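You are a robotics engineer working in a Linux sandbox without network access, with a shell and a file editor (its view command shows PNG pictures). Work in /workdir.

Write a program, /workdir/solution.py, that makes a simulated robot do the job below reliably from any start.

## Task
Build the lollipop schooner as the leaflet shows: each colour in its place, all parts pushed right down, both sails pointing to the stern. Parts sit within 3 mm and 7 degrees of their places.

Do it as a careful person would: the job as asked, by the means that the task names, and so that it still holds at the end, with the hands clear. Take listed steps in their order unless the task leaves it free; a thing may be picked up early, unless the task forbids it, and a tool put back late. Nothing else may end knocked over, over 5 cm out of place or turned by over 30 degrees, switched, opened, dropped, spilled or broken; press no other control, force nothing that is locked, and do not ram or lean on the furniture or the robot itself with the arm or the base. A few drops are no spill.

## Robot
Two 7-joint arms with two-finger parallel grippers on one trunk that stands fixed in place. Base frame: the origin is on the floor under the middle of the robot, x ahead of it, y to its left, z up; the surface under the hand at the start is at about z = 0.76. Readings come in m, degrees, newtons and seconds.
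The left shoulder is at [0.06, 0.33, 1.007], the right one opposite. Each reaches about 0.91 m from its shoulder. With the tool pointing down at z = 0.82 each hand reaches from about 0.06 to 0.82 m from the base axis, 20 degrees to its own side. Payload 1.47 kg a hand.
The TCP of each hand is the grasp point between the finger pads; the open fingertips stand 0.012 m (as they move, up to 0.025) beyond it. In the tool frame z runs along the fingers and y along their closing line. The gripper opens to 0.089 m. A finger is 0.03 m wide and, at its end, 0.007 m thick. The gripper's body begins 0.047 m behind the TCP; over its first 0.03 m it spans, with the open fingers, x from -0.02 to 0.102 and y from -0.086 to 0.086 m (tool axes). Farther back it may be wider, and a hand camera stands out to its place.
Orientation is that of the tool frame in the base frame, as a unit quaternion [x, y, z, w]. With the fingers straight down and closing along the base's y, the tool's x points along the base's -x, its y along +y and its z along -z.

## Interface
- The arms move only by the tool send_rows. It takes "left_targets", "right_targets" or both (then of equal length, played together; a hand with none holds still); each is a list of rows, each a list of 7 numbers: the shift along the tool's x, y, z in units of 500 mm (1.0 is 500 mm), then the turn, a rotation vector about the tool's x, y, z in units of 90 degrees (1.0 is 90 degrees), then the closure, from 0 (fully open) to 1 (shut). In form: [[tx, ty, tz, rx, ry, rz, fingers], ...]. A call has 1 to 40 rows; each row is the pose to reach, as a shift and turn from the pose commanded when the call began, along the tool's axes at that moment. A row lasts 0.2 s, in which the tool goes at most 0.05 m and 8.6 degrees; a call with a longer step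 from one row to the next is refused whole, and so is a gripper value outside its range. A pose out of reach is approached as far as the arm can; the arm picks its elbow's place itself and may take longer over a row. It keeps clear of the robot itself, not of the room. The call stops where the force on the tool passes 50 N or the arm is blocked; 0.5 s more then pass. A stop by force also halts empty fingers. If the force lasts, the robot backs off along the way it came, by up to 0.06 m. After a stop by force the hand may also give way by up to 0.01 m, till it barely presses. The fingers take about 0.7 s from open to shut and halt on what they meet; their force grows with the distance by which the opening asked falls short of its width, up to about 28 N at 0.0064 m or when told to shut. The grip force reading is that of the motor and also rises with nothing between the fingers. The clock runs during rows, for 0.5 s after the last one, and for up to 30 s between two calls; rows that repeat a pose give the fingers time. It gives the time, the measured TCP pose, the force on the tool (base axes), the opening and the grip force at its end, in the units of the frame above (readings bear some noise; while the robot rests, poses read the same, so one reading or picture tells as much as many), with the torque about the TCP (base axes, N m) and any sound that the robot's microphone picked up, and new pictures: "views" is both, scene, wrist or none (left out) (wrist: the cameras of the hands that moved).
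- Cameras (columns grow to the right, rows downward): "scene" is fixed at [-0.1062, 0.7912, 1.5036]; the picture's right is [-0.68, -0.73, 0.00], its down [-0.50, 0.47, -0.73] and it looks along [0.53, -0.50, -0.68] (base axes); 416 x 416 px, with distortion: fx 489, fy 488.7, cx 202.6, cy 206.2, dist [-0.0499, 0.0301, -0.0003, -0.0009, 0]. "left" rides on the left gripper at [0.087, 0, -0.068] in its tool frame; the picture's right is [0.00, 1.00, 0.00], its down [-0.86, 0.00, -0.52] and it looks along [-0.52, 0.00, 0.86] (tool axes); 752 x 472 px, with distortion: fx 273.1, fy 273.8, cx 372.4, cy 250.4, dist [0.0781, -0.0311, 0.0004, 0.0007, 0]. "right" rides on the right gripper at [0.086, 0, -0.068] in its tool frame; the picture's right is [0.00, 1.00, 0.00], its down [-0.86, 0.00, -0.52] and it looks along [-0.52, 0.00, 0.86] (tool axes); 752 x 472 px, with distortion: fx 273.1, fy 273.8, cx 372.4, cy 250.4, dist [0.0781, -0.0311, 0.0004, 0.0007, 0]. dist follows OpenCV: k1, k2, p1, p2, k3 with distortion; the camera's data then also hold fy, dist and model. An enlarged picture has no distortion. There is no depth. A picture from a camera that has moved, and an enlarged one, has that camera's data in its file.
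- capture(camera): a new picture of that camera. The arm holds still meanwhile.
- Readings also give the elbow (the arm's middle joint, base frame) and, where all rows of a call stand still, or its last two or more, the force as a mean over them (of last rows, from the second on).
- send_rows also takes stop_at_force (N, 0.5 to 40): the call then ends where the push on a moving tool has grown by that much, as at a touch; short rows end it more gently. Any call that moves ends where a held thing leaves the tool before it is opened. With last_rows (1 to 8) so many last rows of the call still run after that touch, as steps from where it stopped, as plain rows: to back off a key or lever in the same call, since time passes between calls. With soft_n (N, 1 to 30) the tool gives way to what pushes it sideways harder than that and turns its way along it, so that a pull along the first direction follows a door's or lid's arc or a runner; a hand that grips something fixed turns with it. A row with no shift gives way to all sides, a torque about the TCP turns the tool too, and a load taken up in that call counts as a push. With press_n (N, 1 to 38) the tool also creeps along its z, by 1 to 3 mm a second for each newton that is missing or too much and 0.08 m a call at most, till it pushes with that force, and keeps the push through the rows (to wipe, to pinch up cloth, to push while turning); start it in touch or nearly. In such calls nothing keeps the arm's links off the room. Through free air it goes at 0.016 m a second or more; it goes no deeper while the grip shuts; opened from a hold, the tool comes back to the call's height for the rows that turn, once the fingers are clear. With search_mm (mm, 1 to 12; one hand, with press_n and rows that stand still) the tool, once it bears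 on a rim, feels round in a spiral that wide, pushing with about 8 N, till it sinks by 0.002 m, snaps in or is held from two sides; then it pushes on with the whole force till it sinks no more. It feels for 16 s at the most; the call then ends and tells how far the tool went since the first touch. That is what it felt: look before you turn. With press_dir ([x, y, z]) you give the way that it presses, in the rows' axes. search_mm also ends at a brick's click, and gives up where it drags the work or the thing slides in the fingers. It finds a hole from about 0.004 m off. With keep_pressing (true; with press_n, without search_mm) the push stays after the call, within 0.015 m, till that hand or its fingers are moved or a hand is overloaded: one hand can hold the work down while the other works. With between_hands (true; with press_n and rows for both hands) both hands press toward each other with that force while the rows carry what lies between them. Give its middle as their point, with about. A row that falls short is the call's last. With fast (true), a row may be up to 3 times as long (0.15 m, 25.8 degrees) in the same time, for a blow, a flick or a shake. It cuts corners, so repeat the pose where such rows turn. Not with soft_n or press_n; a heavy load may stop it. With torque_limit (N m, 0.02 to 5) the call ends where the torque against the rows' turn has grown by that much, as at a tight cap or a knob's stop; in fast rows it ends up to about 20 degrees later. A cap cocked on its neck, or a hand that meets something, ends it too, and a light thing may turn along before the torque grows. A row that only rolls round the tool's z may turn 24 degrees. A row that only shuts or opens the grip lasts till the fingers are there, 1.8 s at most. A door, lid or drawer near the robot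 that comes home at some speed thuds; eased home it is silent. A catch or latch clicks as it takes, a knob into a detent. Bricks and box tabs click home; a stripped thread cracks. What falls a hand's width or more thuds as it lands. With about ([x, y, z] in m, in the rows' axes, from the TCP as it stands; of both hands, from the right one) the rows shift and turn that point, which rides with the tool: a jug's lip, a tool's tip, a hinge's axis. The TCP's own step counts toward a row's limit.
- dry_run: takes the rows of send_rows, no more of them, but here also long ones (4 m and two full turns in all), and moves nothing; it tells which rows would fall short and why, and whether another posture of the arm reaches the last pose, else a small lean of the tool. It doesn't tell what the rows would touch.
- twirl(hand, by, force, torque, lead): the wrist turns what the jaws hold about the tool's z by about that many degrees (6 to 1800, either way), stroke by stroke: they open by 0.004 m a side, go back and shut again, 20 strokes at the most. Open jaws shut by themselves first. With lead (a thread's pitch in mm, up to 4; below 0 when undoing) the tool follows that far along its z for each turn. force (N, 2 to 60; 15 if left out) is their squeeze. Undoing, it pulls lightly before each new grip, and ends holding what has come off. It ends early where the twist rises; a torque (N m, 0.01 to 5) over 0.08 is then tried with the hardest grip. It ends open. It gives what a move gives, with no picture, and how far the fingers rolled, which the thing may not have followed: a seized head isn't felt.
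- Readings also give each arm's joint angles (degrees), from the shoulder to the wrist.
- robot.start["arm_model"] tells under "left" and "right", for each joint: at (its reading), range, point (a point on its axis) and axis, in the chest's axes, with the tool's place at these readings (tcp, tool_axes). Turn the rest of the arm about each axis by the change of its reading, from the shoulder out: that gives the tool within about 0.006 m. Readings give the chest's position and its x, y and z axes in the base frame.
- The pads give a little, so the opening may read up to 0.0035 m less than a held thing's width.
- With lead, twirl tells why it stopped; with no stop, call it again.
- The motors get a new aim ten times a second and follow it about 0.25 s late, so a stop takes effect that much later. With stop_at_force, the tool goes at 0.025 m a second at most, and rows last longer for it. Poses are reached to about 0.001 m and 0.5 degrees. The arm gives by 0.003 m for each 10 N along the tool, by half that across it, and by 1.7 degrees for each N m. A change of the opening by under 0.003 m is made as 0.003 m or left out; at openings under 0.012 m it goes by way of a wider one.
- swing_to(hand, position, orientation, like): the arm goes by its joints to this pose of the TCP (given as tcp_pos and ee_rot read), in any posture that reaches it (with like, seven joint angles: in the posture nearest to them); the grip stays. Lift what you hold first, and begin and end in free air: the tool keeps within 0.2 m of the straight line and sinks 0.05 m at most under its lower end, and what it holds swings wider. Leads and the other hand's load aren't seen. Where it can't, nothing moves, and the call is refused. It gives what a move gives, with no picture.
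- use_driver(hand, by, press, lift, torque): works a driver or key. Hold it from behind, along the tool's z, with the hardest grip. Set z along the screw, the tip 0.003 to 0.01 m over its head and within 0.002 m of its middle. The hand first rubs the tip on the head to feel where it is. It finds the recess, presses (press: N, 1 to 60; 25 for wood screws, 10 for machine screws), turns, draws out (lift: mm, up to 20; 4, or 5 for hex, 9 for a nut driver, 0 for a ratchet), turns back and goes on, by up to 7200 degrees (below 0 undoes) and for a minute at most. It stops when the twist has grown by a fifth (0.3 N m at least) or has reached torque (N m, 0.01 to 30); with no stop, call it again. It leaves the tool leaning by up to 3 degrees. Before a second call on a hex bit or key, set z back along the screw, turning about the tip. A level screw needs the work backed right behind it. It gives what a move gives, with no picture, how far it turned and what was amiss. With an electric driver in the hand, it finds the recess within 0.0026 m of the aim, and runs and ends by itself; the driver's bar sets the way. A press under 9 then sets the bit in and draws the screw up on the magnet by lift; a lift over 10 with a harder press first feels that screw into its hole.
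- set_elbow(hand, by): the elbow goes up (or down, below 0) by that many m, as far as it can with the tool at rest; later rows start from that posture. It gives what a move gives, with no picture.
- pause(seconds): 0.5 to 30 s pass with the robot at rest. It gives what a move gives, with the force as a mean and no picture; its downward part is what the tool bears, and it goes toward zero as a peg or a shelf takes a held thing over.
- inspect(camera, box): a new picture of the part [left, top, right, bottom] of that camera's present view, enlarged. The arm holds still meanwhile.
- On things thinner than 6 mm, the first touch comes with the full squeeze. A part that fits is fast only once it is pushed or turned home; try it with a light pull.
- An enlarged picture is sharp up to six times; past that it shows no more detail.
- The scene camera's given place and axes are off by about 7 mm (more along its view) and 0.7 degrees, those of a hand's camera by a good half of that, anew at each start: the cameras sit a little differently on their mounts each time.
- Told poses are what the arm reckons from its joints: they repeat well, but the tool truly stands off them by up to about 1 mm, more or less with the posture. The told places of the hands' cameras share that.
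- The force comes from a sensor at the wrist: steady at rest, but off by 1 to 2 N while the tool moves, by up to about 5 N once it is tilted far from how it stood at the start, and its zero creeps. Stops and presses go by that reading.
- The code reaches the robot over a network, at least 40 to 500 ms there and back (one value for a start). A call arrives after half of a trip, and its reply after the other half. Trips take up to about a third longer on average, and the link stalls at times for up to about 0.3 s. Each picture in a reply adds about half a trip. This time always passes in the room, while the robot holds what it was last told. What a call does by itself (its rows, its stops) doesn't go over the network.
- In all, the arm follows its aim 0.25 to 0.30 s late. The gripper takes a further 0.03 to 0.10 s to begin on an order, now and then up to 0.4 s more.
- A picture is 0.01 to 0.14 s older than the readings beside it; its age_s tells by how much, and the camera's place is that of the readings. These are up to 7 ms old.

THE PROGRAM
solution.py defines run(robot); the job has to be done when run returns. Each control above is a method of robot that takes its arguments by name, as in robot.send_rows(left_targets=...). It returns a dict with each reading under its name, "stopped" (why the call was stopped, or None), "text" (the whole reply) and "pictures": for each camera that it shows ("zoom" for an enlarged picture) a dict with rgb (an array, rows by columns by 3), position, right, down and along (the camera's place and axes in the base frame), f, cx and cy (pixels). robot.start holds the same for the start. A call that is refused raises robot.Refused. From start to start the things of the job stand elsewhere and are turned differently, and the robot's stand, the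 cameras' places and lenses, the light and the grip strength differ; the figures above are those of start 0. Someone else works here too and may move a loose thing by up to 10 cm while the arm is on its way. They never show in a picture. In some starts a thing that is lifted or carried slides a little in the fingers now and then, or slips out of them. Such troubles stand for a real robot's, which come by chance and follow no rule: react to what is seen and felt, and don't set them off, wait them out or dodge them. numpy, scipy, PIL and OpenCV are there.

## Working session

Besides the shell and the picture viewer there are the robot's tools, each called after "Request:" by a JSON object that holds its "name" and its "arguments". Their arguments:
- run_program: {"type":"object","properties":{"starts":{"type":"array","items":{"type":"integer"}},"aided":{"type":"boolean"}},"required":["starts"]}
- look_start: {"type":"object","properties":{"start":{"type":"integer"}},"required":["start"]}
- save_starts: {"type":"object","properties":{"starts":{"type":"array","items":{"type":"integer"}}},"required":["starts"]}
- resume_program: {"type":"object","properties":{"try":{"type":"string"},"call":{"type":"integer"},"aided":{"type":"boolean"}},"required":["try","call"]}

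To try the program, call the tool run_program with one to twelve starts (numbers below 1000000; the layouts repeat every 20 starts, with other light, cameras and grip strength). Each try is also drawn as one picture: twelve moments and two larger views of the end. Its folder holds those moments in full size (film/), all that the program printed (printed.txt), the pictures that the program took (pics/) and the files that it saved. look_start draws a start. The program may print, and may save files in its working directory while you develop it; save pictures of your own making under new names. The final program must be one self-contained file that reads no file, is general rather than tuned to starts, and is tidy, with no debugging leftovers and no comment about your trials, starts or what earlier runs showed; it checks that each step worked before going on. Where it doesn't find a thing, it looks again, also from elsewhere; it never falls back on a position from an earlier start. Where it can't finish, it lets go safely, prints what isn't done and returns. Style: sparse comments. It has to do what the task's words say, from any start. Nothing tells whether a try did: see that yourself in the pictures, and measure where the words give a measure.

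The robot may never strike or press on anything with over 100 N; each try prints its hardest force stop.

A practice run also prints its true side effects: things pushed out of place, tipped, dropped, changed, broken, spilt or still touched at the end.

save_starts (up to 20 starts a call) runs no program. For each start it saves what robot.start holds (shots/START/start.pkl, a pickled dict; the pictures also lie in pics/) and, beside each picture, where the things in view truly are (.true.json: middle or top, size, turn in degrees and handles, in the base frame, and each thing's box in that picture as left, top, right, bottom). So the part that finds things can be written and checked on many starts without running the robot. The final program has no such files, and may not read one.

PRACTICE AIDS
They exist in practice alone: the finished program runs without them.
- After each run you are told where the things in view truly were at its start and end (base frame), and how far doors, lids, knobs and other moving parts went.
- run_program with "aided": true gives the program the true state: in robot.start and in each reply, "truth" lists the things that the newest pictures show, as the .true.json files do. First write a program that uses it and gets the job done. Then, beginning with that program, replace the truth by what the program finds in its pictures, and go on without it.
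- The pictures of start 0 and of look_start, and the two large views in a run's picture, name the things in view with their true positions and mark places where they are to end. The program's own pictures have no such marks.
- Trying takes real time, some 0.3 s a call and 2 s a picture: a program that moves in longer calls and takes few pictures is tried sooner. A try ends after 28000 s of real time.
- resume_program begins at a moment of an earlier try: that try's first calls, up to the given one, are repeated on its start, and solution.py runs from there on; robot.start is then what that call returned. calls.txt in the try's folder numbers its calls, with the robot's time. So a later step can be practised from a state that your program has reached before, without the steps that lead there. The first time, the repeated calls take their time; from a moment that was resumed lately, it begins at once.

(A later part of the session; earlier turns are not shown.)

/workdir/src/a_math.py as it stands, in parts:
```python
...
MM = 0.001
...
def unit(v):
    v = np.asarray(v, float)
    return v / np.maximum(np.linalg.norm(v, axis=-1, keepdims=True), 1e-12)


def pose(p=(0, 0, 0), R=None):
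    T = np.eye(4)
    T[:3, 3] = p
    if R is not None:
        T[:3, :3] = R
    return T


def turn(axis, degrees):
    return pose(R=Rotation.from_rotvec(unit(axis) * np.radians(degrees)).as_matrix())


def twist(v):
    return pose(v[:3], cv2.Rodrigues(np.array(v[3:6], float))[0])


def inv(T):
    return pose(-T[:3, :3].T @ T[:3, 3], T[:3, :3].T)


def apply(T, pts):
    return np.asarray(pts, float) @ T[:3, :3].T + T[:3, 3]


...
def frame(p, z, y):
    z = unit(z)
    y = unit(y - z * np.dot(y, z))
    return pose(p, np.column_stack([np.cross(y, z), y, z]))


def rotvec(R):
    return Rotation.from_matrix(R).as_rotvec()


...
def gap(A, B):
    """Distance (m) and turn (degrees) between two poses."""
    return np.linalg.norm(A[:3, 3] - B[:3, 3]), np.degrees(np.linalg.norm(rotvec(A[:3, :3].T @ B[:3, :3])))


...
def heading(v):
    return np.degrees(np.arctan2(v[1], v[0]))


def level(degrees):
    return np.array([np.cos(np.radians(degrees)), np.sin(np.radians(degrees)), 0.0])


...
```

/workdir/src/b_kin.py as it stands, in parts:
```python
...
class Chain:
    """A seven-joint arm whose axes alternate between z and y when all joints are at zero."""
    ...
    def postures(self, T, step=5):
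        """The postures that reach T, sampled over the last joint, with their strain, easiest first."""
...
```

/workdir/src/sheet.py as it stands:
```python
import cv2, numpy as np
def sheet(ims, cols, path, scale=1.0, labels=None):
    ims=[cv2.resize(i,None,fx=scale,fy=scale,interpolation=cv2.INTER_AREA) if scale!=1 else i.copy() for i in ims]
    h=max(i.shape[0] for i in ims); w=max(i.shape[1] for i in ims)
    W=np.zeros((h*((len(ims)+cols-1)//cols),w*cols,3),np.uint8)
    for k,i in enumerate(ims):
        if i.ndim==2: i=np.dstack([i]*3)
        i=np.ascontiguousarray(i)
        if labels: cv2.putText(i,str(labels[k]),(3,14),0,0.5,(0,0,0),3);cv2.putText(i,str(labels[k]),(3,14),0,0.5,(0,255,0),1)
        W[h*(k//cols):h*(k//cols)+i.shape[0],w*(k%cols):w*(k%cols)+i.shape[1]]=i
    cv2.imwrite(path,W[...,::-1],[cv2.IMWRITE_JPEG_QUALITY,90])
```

```bash
cd /workdir; cat > src/dev1.py <<'EOF'
import pickle, time
np.set_printoptions(precision=4,suppress=True,linewidth=200)
MOUNT=frame([0.0866,0,-0.0683],[-0.517,0,0.856],[-0.856,0,-0.517])
LOG=[]
class Arm:
    def __init__(s, robot, side):
        s.r, s.side = robot, side; s.o=S=robot.start; s.g=0.0
        s.chain=Chain(S['arm_model'][side],pose(S['chest position'],np.array(S['chest axes']).T))
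    @property
    def T(s): return pose(s.o[s.side+'_tcp_pos'],Rotation.from_quat(s.o[s.side+'_ee_rot']).as_matrix())
    @property
    def q(s): return np.radians(s.o[s.side+'_joint angles'])
    def rows(s,rows,**kw):
        s.o = s.r.send_rows(**{s.side + '_targets': [list(map(float,r)) for r in rows]}, **kw); return s.o
    def line(s, T, step=0.045, hold=1, **kw):
        D=inv(s.T)@T; d=D[:3,3]; w=np.degrees(rotvec(D[:3,:3]))
        n = int(max(np.linalg.norm(d) / step, np.linalg.norm(w) / 8, 0)) + 1
        rows = [list(d * k / n / 0.5) + list(w * k / n / 90) + [s.g] for k in range(1, n + 1)]
        rows+=[rows[-1]]*hold
        return s.rows(rows,**kw)
    def grip(s,g):
        s.g=g; return s.rows([[0]*6+[g]])
    def swing(s,T,q=None):
        if q is None:
            Q,c=s.chain.postures(T)
            q=Q[np.argmin(c+0.1*((Q-s.q)**2).sum(1))]
        t=s.o['time']
        s.o=s.r.swing_to(hand=s.side,position=T[:3,3].tolist(),orientation=Rotation.from_matrix(T[:3,:3]).as_quat().tolist(),like=np.degrees(q).tolist())
        print('swing',s.side,np.array(gap(T,s.T)),np.degrees(s.q-q).round(1),s.o['stopped'],round(s.o['time']-t,1))
    def look(s, t, yaw, tilt, dist):
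        z=-Z*np.cos(np.radians(tilt))+level(yaw)*np.sin(np.radians(tilt))
        C=frame(np.array(t)-z*dist,z,np.cross(z,level(yaw+90)))
        s.swing(C@inv(MOUNT))
    def shot(s, name, t=None, size=None):
        if t is None: o=s.r.capture(camera=s.side)
        else:
            v=apply(inv(s.T@MOUNT),t); u=372.4+273*v[0]/v[2]; w=250.4+273*v[1]/v[2]
            h=max(273*size/v[2]/2,39)
            o=s.r.inspect(camera=s.side,box=[int(max(0,u-h*1.59)),int(max(0,w-h)),int(min(751,u+h*1.59)),int(min(471,w+h))])
        p=list(o['pictures'].values())[0]
        LOG.append(dict(name=name,side=s.side,pic=p,T=s.T,truth=o.get('truth'),w=s.o[s.side+'_gripper_width'],q=s.q,o={k:v for k,v in s.o.items() if k not in('pictures','truth')}))
        pickle.dump(LOG,open('log.pkl','wb'))
EOF
cat src/a_math.py src/b_kin.py src/dev1.py > solution.py; cat >> solution.py <<'EOF'
def run(robot):
    R = Arm(robot, 'right'); L = Arm(robot, 'left')
    t0=time.time()
    hull=[0.454,0.245,0.81]
    R.swing(frame([0.35,-0.25,1.08],-Z,Y))
    for i,(y,p,d) in enumerate([(0,5,0.30),(-60,25,0.30),(-120,25,0.30),(60,15,0.30)]):
        L.look(hull,y,p,d); L.shot('hull%d'%i,hull,0.36)
    L.look([0.40,0.235,0.80],-70,55,0.45); L.shot('hullside',[0.454,0.245,0.80],0.22)
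    for i,(y,p,d) in enumerate([(0,15,0.32),(20,55,0.33),(-30,50,0.33)]):
        t=[0.46,0.46,0.85]; L.look(t,y,p,d); L.shot('rig%d'%i,t,0.3);
        L.shot('sail%d'%i,[0.49,0.449,0.817],0.13); L.shot('mast%d'%i,[0.381,0.524,0.92],0.10)
    L.swing(frame([0.35,0.62,1.12],-Z,Y))
    for i,(y,p,d) in enumerate([(0,3,0.24),(65,42,0.25),(-60,42,0.25)]):
        R.look([0.44,-0.05,0.78],y,p,d); R.shot('lb%d'%i)
        for name,t in [('cabin',[0.425,0.023,0.786]),('rudder',[0.401,-0.076,0.775]),('buoy',[0.48,-0.11,0.775])]:
            R.shot(name+str(i),t,0.085)
    R.swing(frame([0.42,-0.05,1.10],unit([0,0,-1]),Y))
    t=np.array([0.42,-0.05,1.16])
    L.look(t,-90,80,0.33)
    L.shot('gripside',t,0.3)
    R.swing(frame([0.42,-0.05,1.10],unit([0,0,-1]),-X))
    L.shot('gripfront',t,0.3)
    for g in (0.25,0.5,0.7,0.85,1.0):
        o=R.grip(g); print(g,o['right_gripper_width'],o['right_finger_force'],o['time'],o['right_tcp_pos'])
        L.shot('grip%.2f'%g,[0.42,-0.05,1.12],0.12); LOG[-1]['other']=(R.T,o['right_gripper_width'])
    R.grip(0)
    for k in range(8):
        o=R.rows([[0.002*(1 if k<4 else -1),0,0,0,0,0,0]]*2); print(o['right_tcp_pos'],o['right_ee_rot'],o['right_joint angles'])
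    print(time.time()-t0)
EOF
```

```text
(no output)
```

Request:
{"name": "run_program", "arguments": {"starts": [0], "aided": true}}

```text
start 0: the program ran to its end; ended at 62 s after 63 calls; force stops 0; side effects: none; picture: runs/004_start0/film.png
truly, at the start (base frame, m): boat hull middle [0.454, 0.245, 0.789], turned 10.0 degrees; mast middle [0.381, 0.524, 0.867], turned -88.0 degrees; red sail middle [0.529, 0.442, 0.817], turned -88.0 degrees; yellow pennant middle [0.411, 0.579, 0.779], turned -171.0 degrees; mast middle [0.383, 0.449, 0.867], turned -88.0 degrees; white sail middle [0.463, 0.449, 0.817], turned -88.0 degrees; blue pennant middle [0.332, 0.611, 0.779], turned -73.0 degrees; red lollipop middle [0.502, 0.009, 0.782], turned -16.0 degrees; teal lollipop middle [0.484, -0.072, 0.778], turned -14.0 degrees; teal lollipop middle [0.494, -0.095, 0.778], turned 170.0 degrees; red lollipop middle [0.528, -0.125, 0.811], turned -89.0 degrees; white cabin middle [0.425, 0.023, 0.786], turned 24.0 degrees; small lifebuoy middle [0.456, -0.139, 0.775], turned 69.0 degrees; red rudder middle [0.401, -0.076, 0.775], turned -105.0 degrees; lollipop board middle [0.453, -0.096, 0.785], turned -89.0 degrees; rigging board middle [0.452, 0.507, 0.782], turned -88.0 degrees
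truly, at the end (base frame, m): boat hull middle [0.454, 0.245, 0.789], turned 10.0 degrees; mast middle [0.381, 0.524, 0.867], turned -88.0 degrees; red sail middle [0.529, 0.442, 0.817], turned -88.0 degrees; yellow pennant middle [0.411, 0.579, 0.779], turned -171.0 degrees; mast middle [0.383, 0.449, 0.867], turned -88.0 degrees; white sail middle [0.463, 0.449, 0.817], turned -88.0 degrees; blue pennant middle [0.332, 0.611, 0.779], turned -73.0 degrees; red lollipop middle [0.502, 0.009, 0.782], turned -16.0 degrees; teal lollipop middle [0.484, -0.072, 0.778], turned -14.0 degrees; teal lollipop middle [0.494, -0.095, 0.778], turned 170.0 degrees; red lollipop middle [0.528, -0.125, 0.811], turned -89.0 degrees; white cabin middle [0.425, 0.023, 0.786], turned 24.0 degrees; small lifebuoy middle [0.456, -0.139, 0.775], turned 69.0 degrees; red rudder middle [0.401, -0.076, 0.775], turned -105.0 degrees; lollipop board middle [0.453, -0.096, 0.785], turned -89.0 degrees; striped menu card middle [0.677, -0.254, 0.799], turned -121.0 degrees
swing right [0.0004 0.3241] [-0.2 -0.2  0.   0.2  0.1 -0.2 -0.2] None 1.7
swing left [0.0003 0.1571] [-0.  -0.4 -0.4 -0.1  0.3  0.4 -0.4] None 3.9
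swing left [0.0005 0.1586] [ 0.9  0.  -0.9  0.1 -0.2 -0.2  0.2] None 2.5
swing left [0.0008 0.2527] [ 0.1  0.1 -0.2 -0.3  0.2  0.2 -0.2] None 1.8
swing left [0.0005 0.2045] [ 1.5 -0.1 -1.5  0.2 -0.3 -0.2  0.1] None 4.6
swing left [0.0002 0.2177] [ 1.8 -0.  -1.4  0.1 -0.7 -0.5  0.7] None 4.3
swing left [0.0005 0.1858] [ 0.1 -0.1 -0.3 -0.1  0.1  0.1 -0.1] None 2.6
swing left [0.0003 0.2328] [-0.  -0.1 -0.2  0.1  0.   0.   0.1] None 2.3
swing left [0.0003 0.2523] [ 1.  -0.  -1.  -0.  -0.3 -0.1  0.4] None 2.4
swing left [0.0005 0.2807] [ 0.2  0.2 -0.1 -0.3  0.   0.2  0.3] None 1.8
swing right [0.0004 0.2292] [-0.6  0.2  1.  -0.1 -0.5  0.   0.5] None 26.8
swing right [0.0007 0.4329] [-1.1 -1.4  1.9  0.2 -1.3  1.   1.2] None 4.2
swing right [0.0009 0.3995] [-4.7 -0.5  5.2  0.  -1.5  0.1  0.9] None 4.0
swing right [0.0008 0.3241] [-2.1 -0.   2.1  0.   0.  -0.1  0.1] None 2.8
swing left [0.0004 0.1895] [-0.1 -0.1  0.1  0.  -0.  -0.1  0.1] None 15.0
swing right [0.0002 0.1985] [-0.8  0.2  0.7 -0.3  0.2  0.3 -0.3] None 7.9
0.25 0.0668 0.1 48.5 [0.42, -0.05, 1.1002]
0.5 0.044 0.1 49.8 [0.42, -0.05, 1.1002]
0.7 0.0268 0.1 50.9 [0.42, -0.05, 1.1002]
0.85 0.0128 0.1 52.0 [0.42, -0.05, 1.1002]
1.0 0.0 22.3 53.1 [0.42, -0.05, 1.1002]
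[0.4194, -0.0508, 1.1003] [0.708, -0.706, 0.0, 0.001] [71.1, -4.8, -31.5, 99.6, -2.5, 84.7, 129.7]
[0.4203, -0.0516, 1.1001] [0.708, -0.706, 0.0, 0.001] [71.1, -4.8, -31.6, 99.5, -2.5, 84.7, 129.6]
[0.4201, -0.053, 1.1002] [0.708, -0.706, 0.0, 0.001] [71.0, -5.0, -31.6, 99.7, -2.6, 84.7, 129.5]
[0.4194, -0.0536, 1.1003] [0.708, -0.706, 0.0, 0.001] [71.0, -5.2, -31.6, 99.9, -2.7, 84.7, 129.6]
[0.4203, -0.053, 1.1001] [0.708, -0.706, 0.0, 0.001] [71.0, -5.0, -31.6, 99.7, -2.6, 84.7, 129.5]
[0.4203, -0.0515, 1.1005] [0.708, -0.706, 0.0, 0.001] [71.0, -4.8, -31.5, 99.5, -2.5, 84.7, 129.6]
[0.4203, -0.0516, 1.1005] [0.708, -0.706, 0.0, 0.001] [71.0, -4.8, -31.5, 99.5, -2.5, 84.7, 129.6]
[0.4201, -0.0501, 1.1003] [0.708, -0.706, 0.0, 0.001] [71.0, -4.6, -31.5, 99.4, -2.4, 84.7, 129.6]
108.27945590019226
```

```bash
cd /workdir; python3 -c "
import pickle,sys; sys.path.insert(0,'src')
from sheet import *
L=pickle.load(open('runs/004_start0/log.pkl','rb'))
print([l['name'] for l in L])
S=[l for l in L if l['name'][:4]=='grip']
sheet([l['pic']['rgb'] for l in S[:4]+S[-2:]],2,'v/a.jpg',1.0,[l['name'] for l in S[:4]+S[-2:]])
S=[l for l in L if l['name'][:3] in('cab','rud','buo')]
sheet([l['pic']['rgb'][:,100:652] for l in S],3,'v/b.jpg',0.9,[l['name'] for l in S])
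"
```

```text
['hull0', 'hull1', 'hull2', 'hull3', 'hullside', 'rig0', 'sail0', 'mast0', 'rig1', 'sail1', 'mast1', 'rig2', 'sail2', 'mast2', 'lb0', 'cabin0', 'rudder0', 'buoy0', 'lb1', 'cabin1', 'rudder1', 'buoy1', 'lb2', 'cabin2', 'rudder2', 'buoy2', 'gripside', 'gripfront', 'grip0.25', 'grip0.50', 'grip0.70', 'grip0.85', 'grip1.00']
```

View /workdir/v/a.jpg

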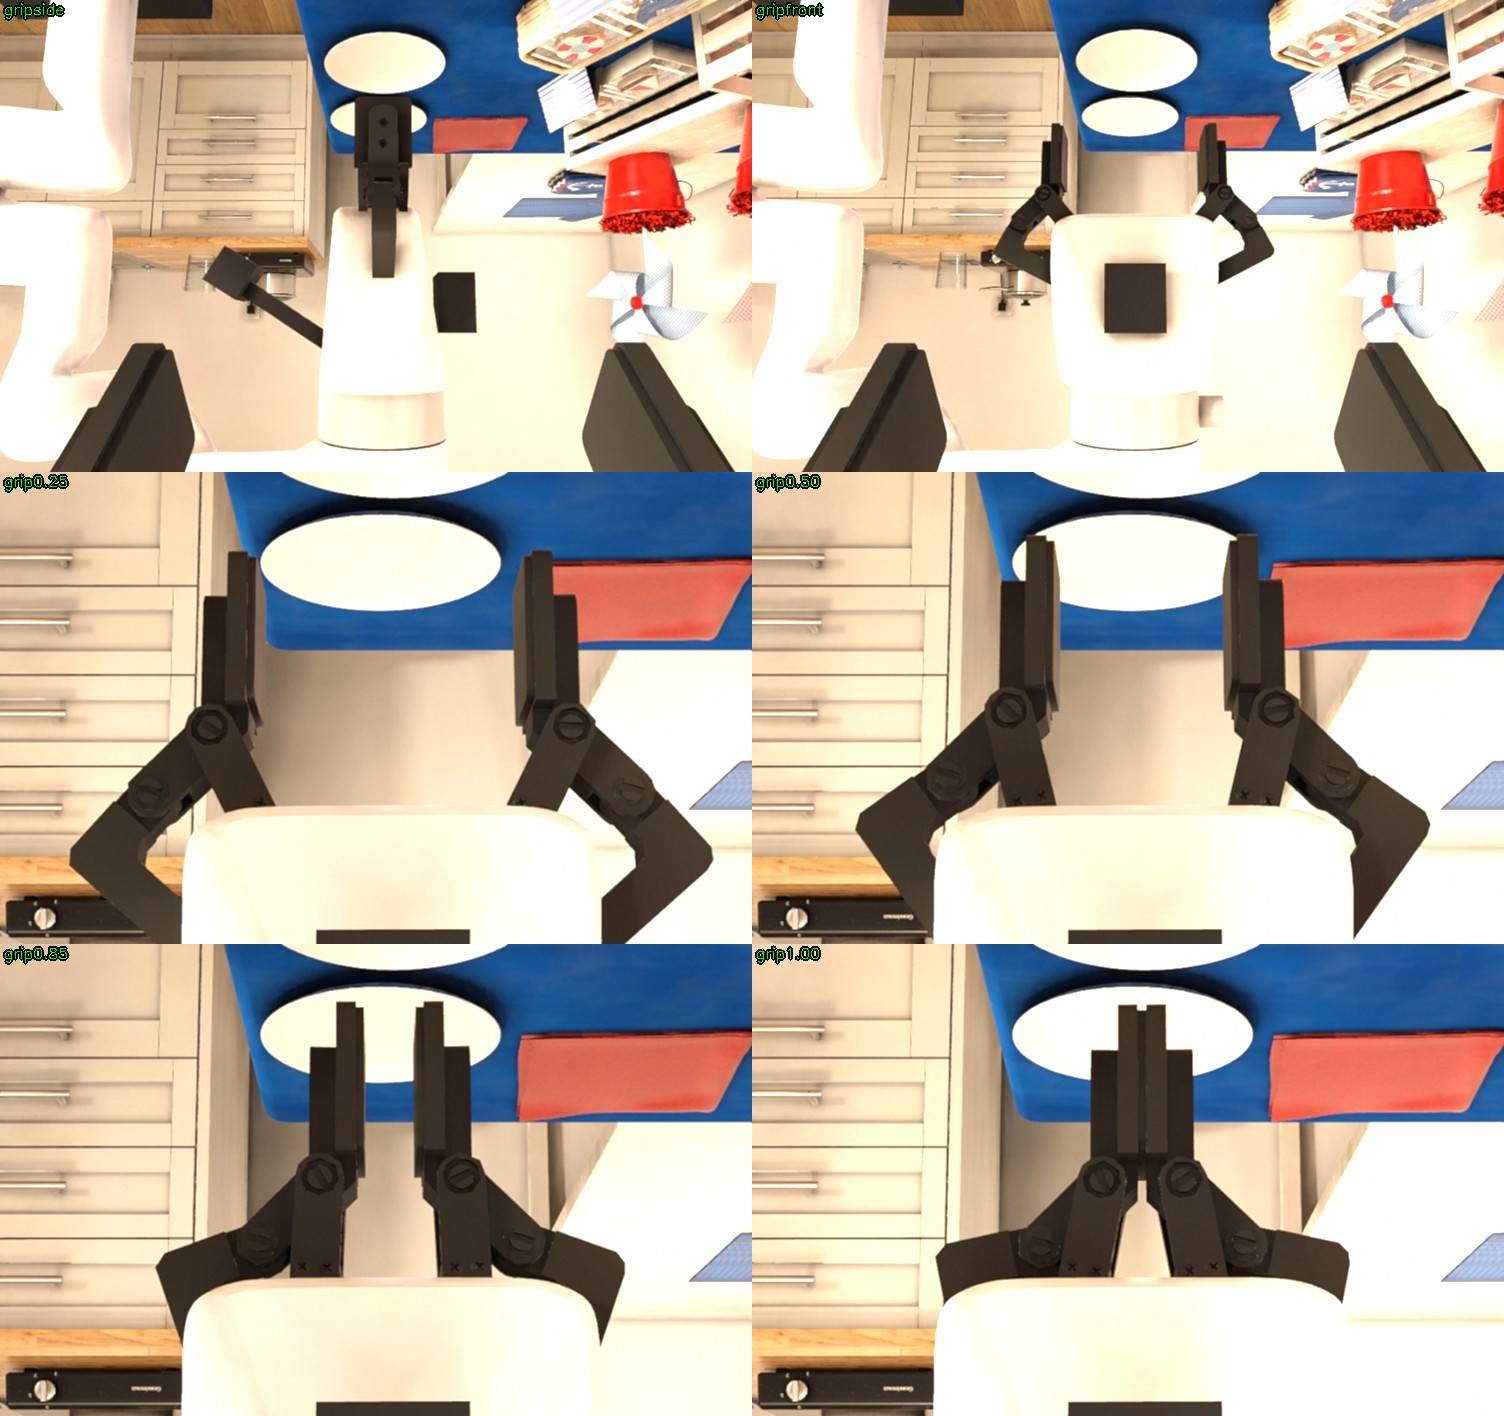

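View /workdir/v/b.jpg

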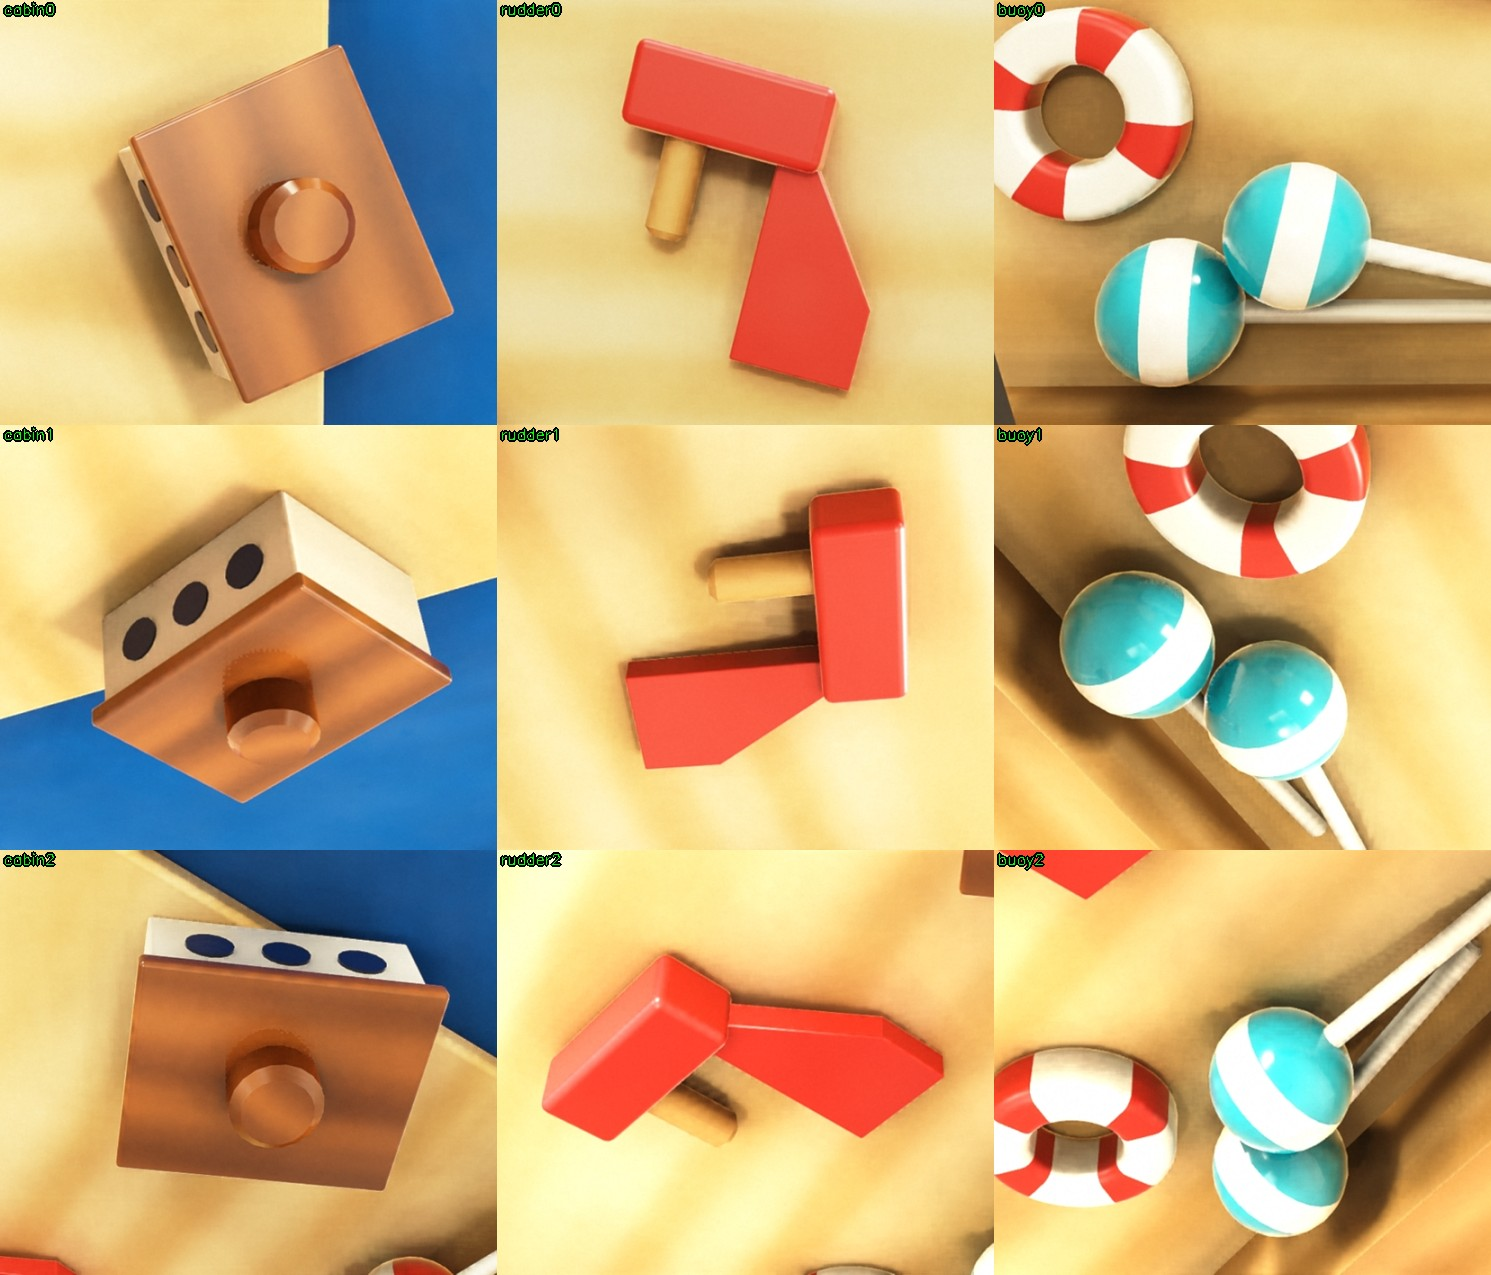

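```bash
cd /workdir; python3 -c "
import pickle,sys; sys.path.insert(0,'src')
from sheet import *
L=pickle.load(open('runs/004_start0/log.pkl','rb'))
S=[l for l in L if l['name'] in('hull0','hull1','hullside','rig1','sail0','sail1','mast1','lb0')]
sheet([l['pic']['rgb'] for l in S],2,'v/a.jpg',1.0,[l['name'] for l in S])
"
```

```text
(no output)
```

View /workdir/v/a.jpg

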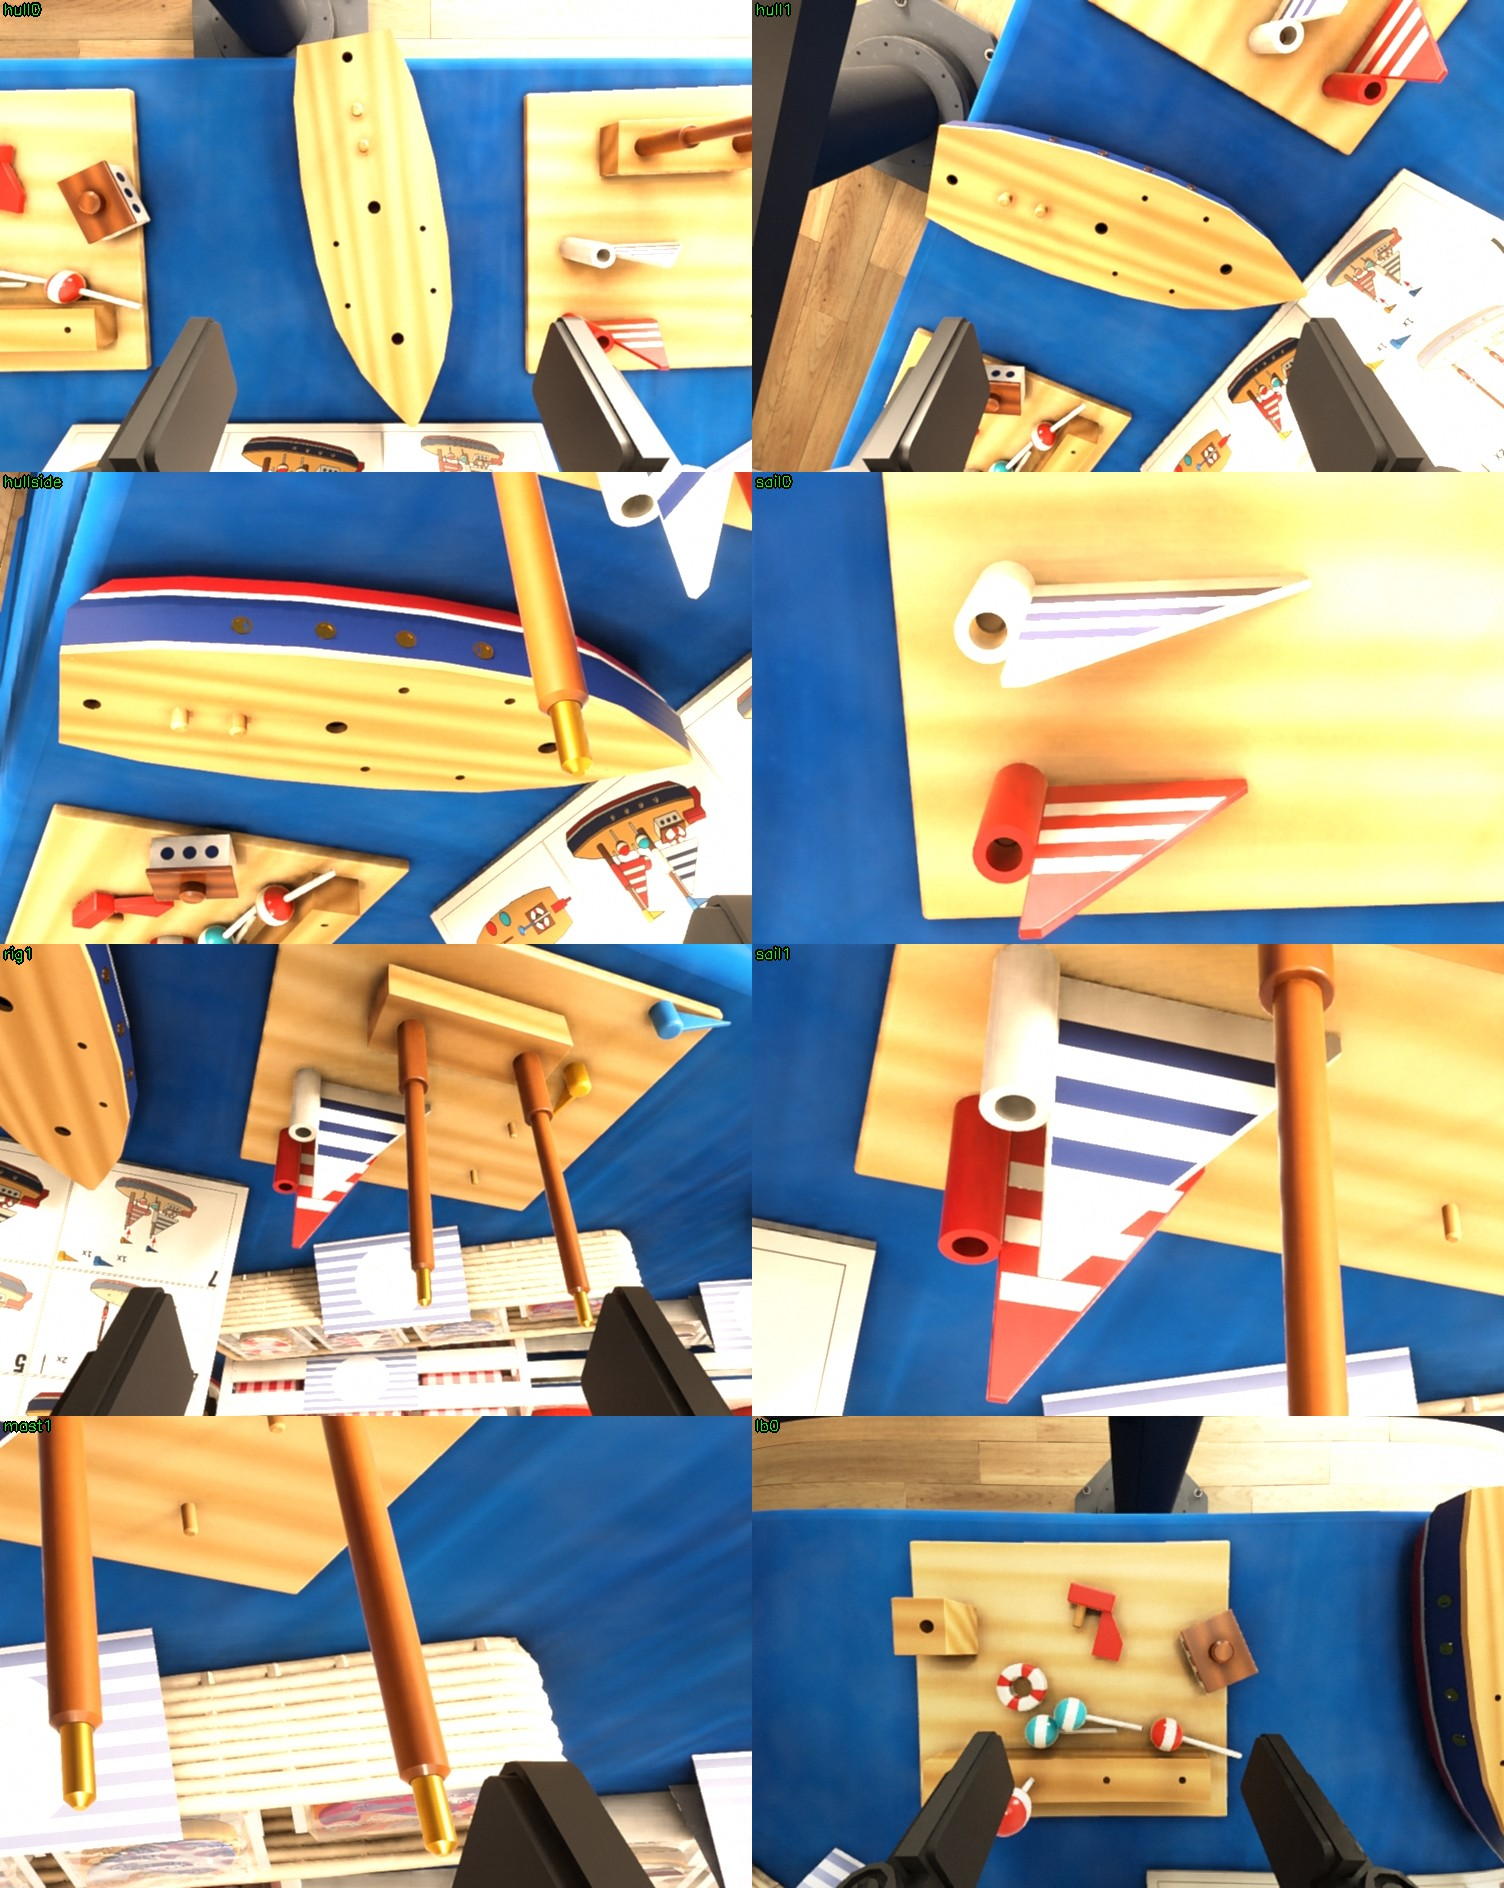

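```bash
cd /workdir; cat > src/meas.py <<'EOF'
import pickle,sys
sys.path.insert(0,'/workdir/src')
from sheet import *
exec(open('/workdir/src/a_math.py').read())
np.set_printoptions(precision=2,suppress=True,linewidth=200)
def camT(p):
    return pose(p['position'],Rotation.from_matrix(np.column_stack([p['right'],p['down'],p['along']])).as_matrix())
def KD(p):
    return np.array([[p['f'],0,p['cx']],[0,p.get('fy',p['f']),p['cy']],[0,0,1.]]),np.array(p.get('dist',np.zeros(5)),float)
def proj(p,pts,d=np.zeros(6)):
    K,D=KD(p); v=apply(inv(camT(p)@twist(d)),np.atleast_2d(pts))
    return cv2.projectPoints(v,np.zeros(3),np.zeros(3),K,D)[0][:,0]
def ray(p,uv,d=np.zeros(6)):
    K,D=KD(p); n=cv2.undistortPoints(np.array(uv,float).reshape(-1,1,2),K,D)[:,0]
    C=camT(p)@twist(d); return C[:3,3],unit(np.c_[n,np.ones(len(n))]@C[:3,:3].T)
def onplane(p,uv,pt,n,d=np.zeros(6)):
    o,r=ray(p,uv,d); return o+r*((np.array(pt)-o)@n/(r@n))[:,None]
def ortho(p,T,x0,x1,y0,y1,res,d=np.zeros(6),grid=10):
    xs=np.arange(x0,x1,res); ys=np.arange(y1,y0,-res); gx,gy=np.meshgrid(xs,ys)
    uv=proj(p,apply(T,np.c_[gx.ravel(),gy.ravel(),0*gx.ravel()]*MM),d).reshape(gx.shape+(2,)).astype('float32')
    im=cv2.remap(p['rgb'],uv[...,0],uv[...,1],cv2.INTER_CUBIC)
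    ov=im.copy()
    for x in range(int(np.ceil(x0/grid))*grid,int(x1),grid):
        u=int(round((x-x0)/res)); cv2.line(ov,(u,0),(u,9999),(0,255,0),1); cv2.putText(im,str(x),(u+1,10),0,0.35,(255,0,255));cv2.putText(ov,str(x),(u+1,10),0,0.35,(255,0,255))
    for y in range(int(np.ceil(y0/grid))*grid,int(y1),grid):
        v=int(round((y1-y)/res)); cv2.line(ov,(0,v),(9999,v),(0,255,0),1); cv2.putText(im,str(y),(0,v-1),0,0.35,(255,0,255));cv2.putText(ov,str(y),(0,v-1),0,0.35,(255,0,255))
    return cv2.addWeighted(im,0.7,ov,0.3,0)
L={l['name']:l for l in pickle.load(open('/workdir/runs/004_start0/log.pkl','rb'))}
EOF
python3 - <<'EOF'
exec(open('/workdir/src/meas.py').read())
def blobs(p):
    g=p['rgb'][...,0].astype('float32'); bg=cv2.medianBlur(p['rgb'][...,0],31).astype('float32')
    m=((g<0.6*bg)&(bg>180)).astype('uint8'); n,lab,st,c=cv2.connectedComponentsWithStats(m)
    k=(st[:,4]>8)&(st[:,4]<400)&(st[:,4]>0.55*st[:,2]*st[:,3]); return c[k],st[k,4]
p=L['hull0']['pic']; uv=np.array([[347,57],[374,207],[398,338],[336,244],[423,228],[348,306],[433,291]])
P=onplane(p,uv,[0,0,0.81],Z)
obs=[]
for n in ['hull0','hull1','hull2','hull3','hullside','rig0','rig1','rig2']:
    p=L[n]['pic']; c,a=blobs(p); u=proj(p,P)
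    for i in range(7):
        if not len(c): continue
        d=np.linalg.norm(c-u[i],axis=1)
        if d.min()<12 and not(n=='hullside' and i==2): obs.append((n,i,c[d.argmin()]))
print(len(obs))
def res(x): return np.concatenate([proj(L[n]['pic'],np.r_[x[7+2*i:9+2*i],x[6]],x[:6])[0]-c for n,i,c in obs])
r=least_squares(res,np.r_[np.zeros(6),0.81,P[:,:2].ravel()],loss='soft_l1',f_scale=0.5)
print(r.x[:3]*1000,np.degrees(r.x[3:6]),r.x[6],np.sqrt((r.fun**2).mean()))
P=np.c_[r.x[7:].reshape(-1,2),np.full(7,r.x[6])]
H=pose([0.454,0.245,0.76])@turn(Z,heading(P[2]-P[0])); print(heading(P[2]-P[0])); print(apply(inv(H),P)*1000)
np.save('/workdir/v/dl.npy',r.x[:6]); 
H=pose(P[1])@turn(Z,heading(P[2]-P[0]));print(apply(inv(H),P)*1000); np.save('/workdir/v/H.npy',H)
sheet([ortho(L[n]['pic'],H,-155,165,-60,60,0.2,r.x[:6]) for n in ['hull0','hull1']],1,'/workdir/v/a.jpg')
EOF
```

```text
47
[-2.1  -0.43 -3.54] [0.2  0.02 0.02] 0.8102516817750219 0.5924332561247506
10.112684492405506
[[-135.05   -1.13   50.25]
 [ -24.58   -0.93   50.25]
 [  77.61   -1.13   50.25]
 [  -2.68  -34.28   50.25]
 [  -2.64   32.02   50.25]
 [  45.49  -34.37   50.25]
 [  45.56   32.01   50.25]]
[[-110.47   -0.2     0.  ]
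 [   0.      0.      0.  ]
 [ 102.19   -0.2     0.  ]
 [  21.91  -33.35    0.  ]
 [  21.94   32.95    0.  ]
 [  70.07  -33.44    0.  ]
 [  70.15   32.95    0.  ]]
```

View /workdir/v/a.jpg

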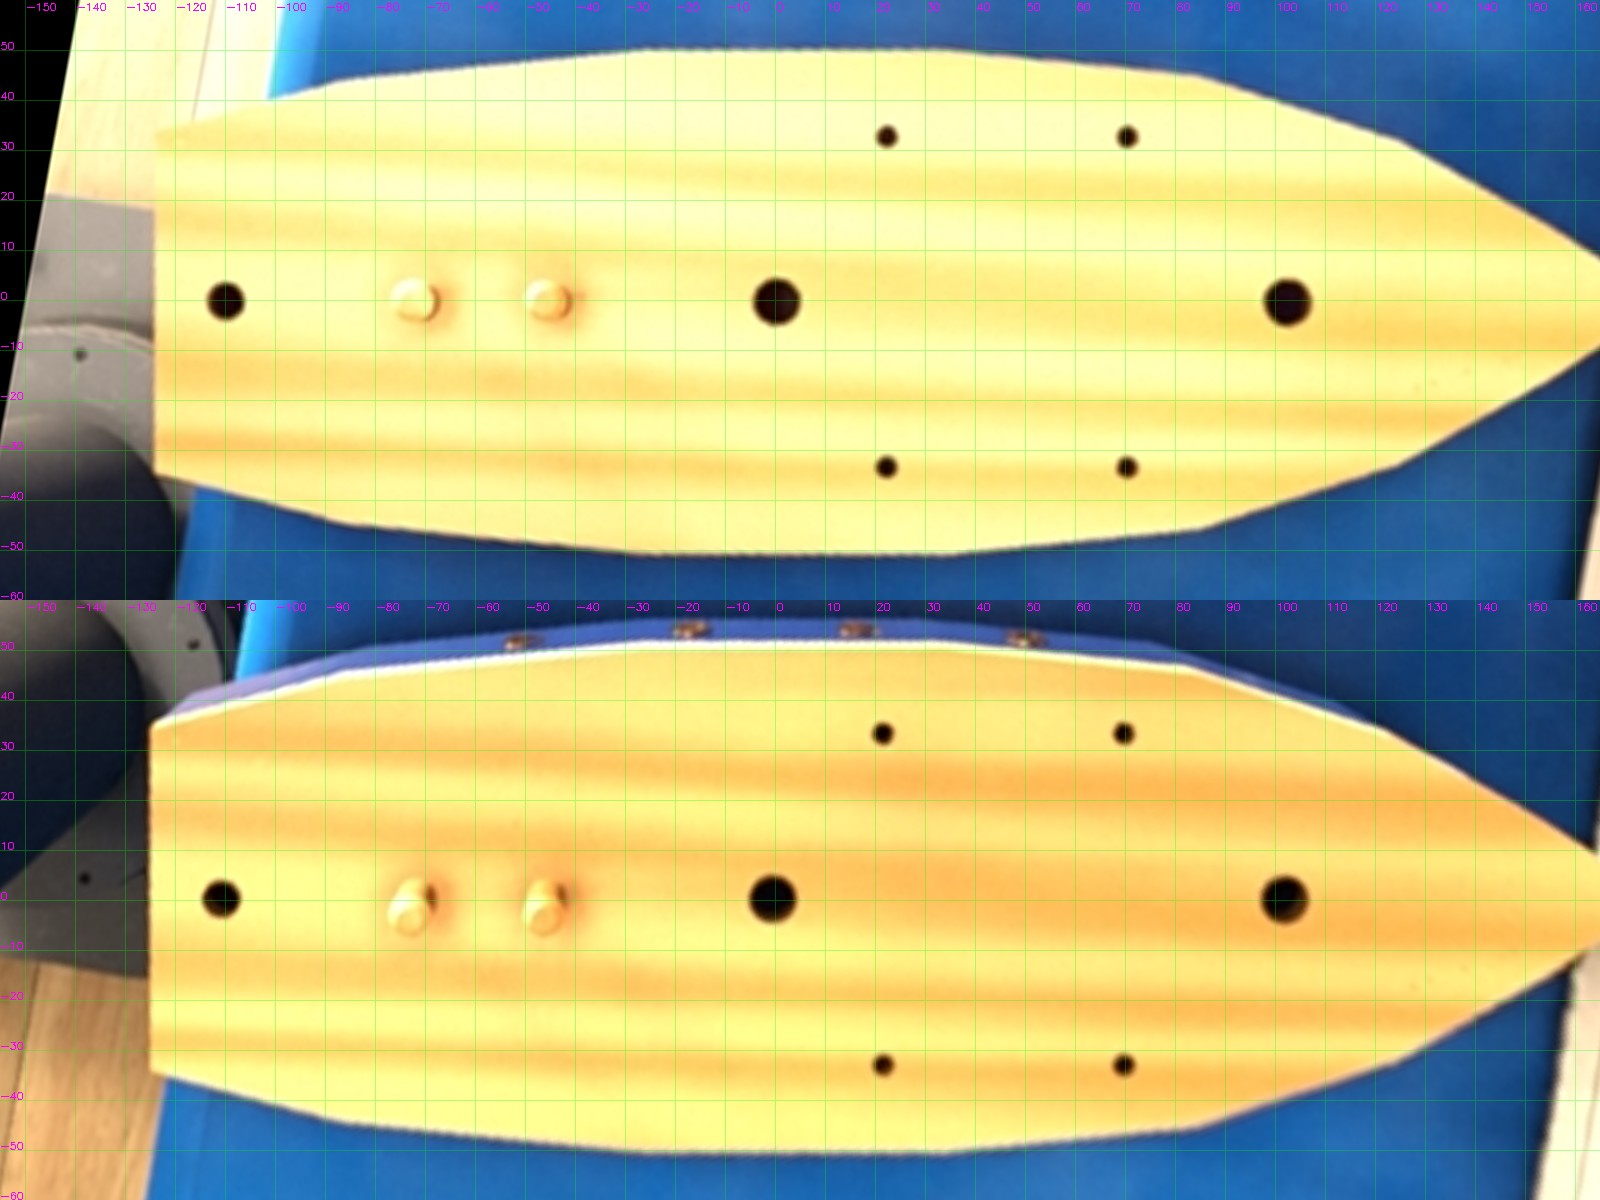

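```bash
cd /workdir; python3 - <<'EOF'
exec(open('/workdir/src/meas.py').read())
dl=np.load('v/dl.npy')
# right camera: bundle from clicked points (sheet coords -> picture coords)
def pc(x,y,col,row): return np.array([(x-497*col)/0.9+100,(y-425*row)/0.9])
pts=[[('cabin0',pc(130,141,0,0)),('cabin1',pc(300,586,0,1)),('cabin2',pc(140,964,0,2))],
     [('cabin0',pc(340,46,0,0)),('cabin1',pc(452,680,0,1)),('cabin2',pc(117,1165,0,2))],
     [('cabin0',pc(454,314,0,0)),('cabin1',pc(243,803,0,1)),('cabin2',pc(385,1190,0,2))],
     [('cabin0',pc(247,403,0,0)),('cabin1',pc(92,722,0,1)),('cabin2',pc(450,998,0,2))],
     [('rudder0',pc(730,357,1,0)),('rudder1',pc(628,676,1,1)),('rudder2',pc(862,1137,1,2))],
     [('rudder0',pc(849,391,1,0)),('rudder1',pc(646,769,1,1)),('rudder2',pc(944,1076,1,2))],
     [('rudder0',pc(870,311,1,0)),('rudder1',pc(721,764,1,1)),('rudder2',pc(885,1037,1,2))]]
def res(x): return np.concatenate([proj(L[n]['pic'],x[3+3*i:6+3*i],np.r_[x[:3],0,0,0])[0]-c for i,o in enumerate(pts) for n,c in o])
r=least_squares(res,np.r_[0,0,0,[0.425,0.023,0.79]*4,[0.401,-0.076,0.775]*3]); print(r.x[:3]*1000,r.fun.std()); P=r.x[3:].reshape(-1,3); print(P*1000)
print([np.linalg.norm(P[i]-P[(i+1)%4])*1000 for i in range(4)])
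dr=np.r_[r.x[:3],0,0,0]; np.save('v/dr.npy',dr)
ims=[]
Tr=pose([0.401,-0.076,0.776])@turn(Z,75)
ims.append(ortho(L['rudder0']['pic'],Tr,-35,35,-35,35,0.125,dr,5))
Tc=pose(P[:4].mean(0)*[1,1,0]+[0,0,0.769])@turn(Z,heading(P[3]-P[0]))
ims.append(ortho(L['cabin0']['pic'],Tc@pose([0,0,0.035]),-35,35,-35,35,0.125,dr,5))
ims.append(ortho(L['cabin1']['pic'],Tc@pose([0,-0.018,0])@turn(X,90),-35,35,-15,55,0.125,dr,5))
ims.append(ortho(L['buoy0']['pic'],pose([0.456,-0.139,0.775]),-35,35,-35,35,0.125,dr,5))
ims.append(ortho(L['buoy0']['pic'],pose([0.484,-0.072,0.782])@turn(Z,76),-50,20,-35,35,0.125,dr,5))
L3={l['name']:l for l in pickle.load(open('/workdir/runs/003_start0/log.pkl','rb'))}
ims.append(ortho(L3['pen1']['pic'],pose([0.411,0.579,0.769])@turn(Z,9)@turn(X,90),-35,35,-25,45,0.125,dl,5))
sheet(ims,3,'v/a.jpg')
ims=[ortho(L['sail1']['pic'],pose([0.463,0.449,0.769])@turn(Z,92)@turn(X,90),-60,60,-10,110,0.2,dl),
 ortho(L['sail2']['pic'],pose([0.529,0.442,0.769])@turn(Z,92)@turn(X,90),-60,60,-10,110,0.2,dl),
 ortho(L['rig1']['pic'],pose([0.383,0.449,0.769])@turn(Z,92)@turn(X,90),-40,110,-10,200,0.35,dl),
 ortho(L['gripside']['pic'],pose([0.42,-0.05,1.1])@turn(X,90),-110,70,-40,200,0.4,dl),
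 ortho(L['gripfront']['pic'],pose([0.42,-0.05,1.1])@turn(X,90),-110,110,-40,200,0.4,dl),
 ortho(L['grip0.50']['pic'],pose([0.42,-0.05+0.015,1.1])@turn(X,90),-75,45,-40,80,0.2,dl)]
sheet(ims,3,'v/b.jpg')
EOF
```

```text
[-0.97 -1.29 89.56] 32.48399870408572
[[418.89 -10.7  771.77]
 [411.23  -9.61 805.  ]
 [439.32   2.98 806.14]
 [456.09   5.91 769.95]
 [431.75 -70.82 777.76]
 [435.97 -55.81 777.94]
 [426.09 -53.07 778.91]]
[np.float64(34.12280649579308), np.float64(30.800599398237075), np.float64(39.99591344266361), np.float64(40.77785543158534)]
```

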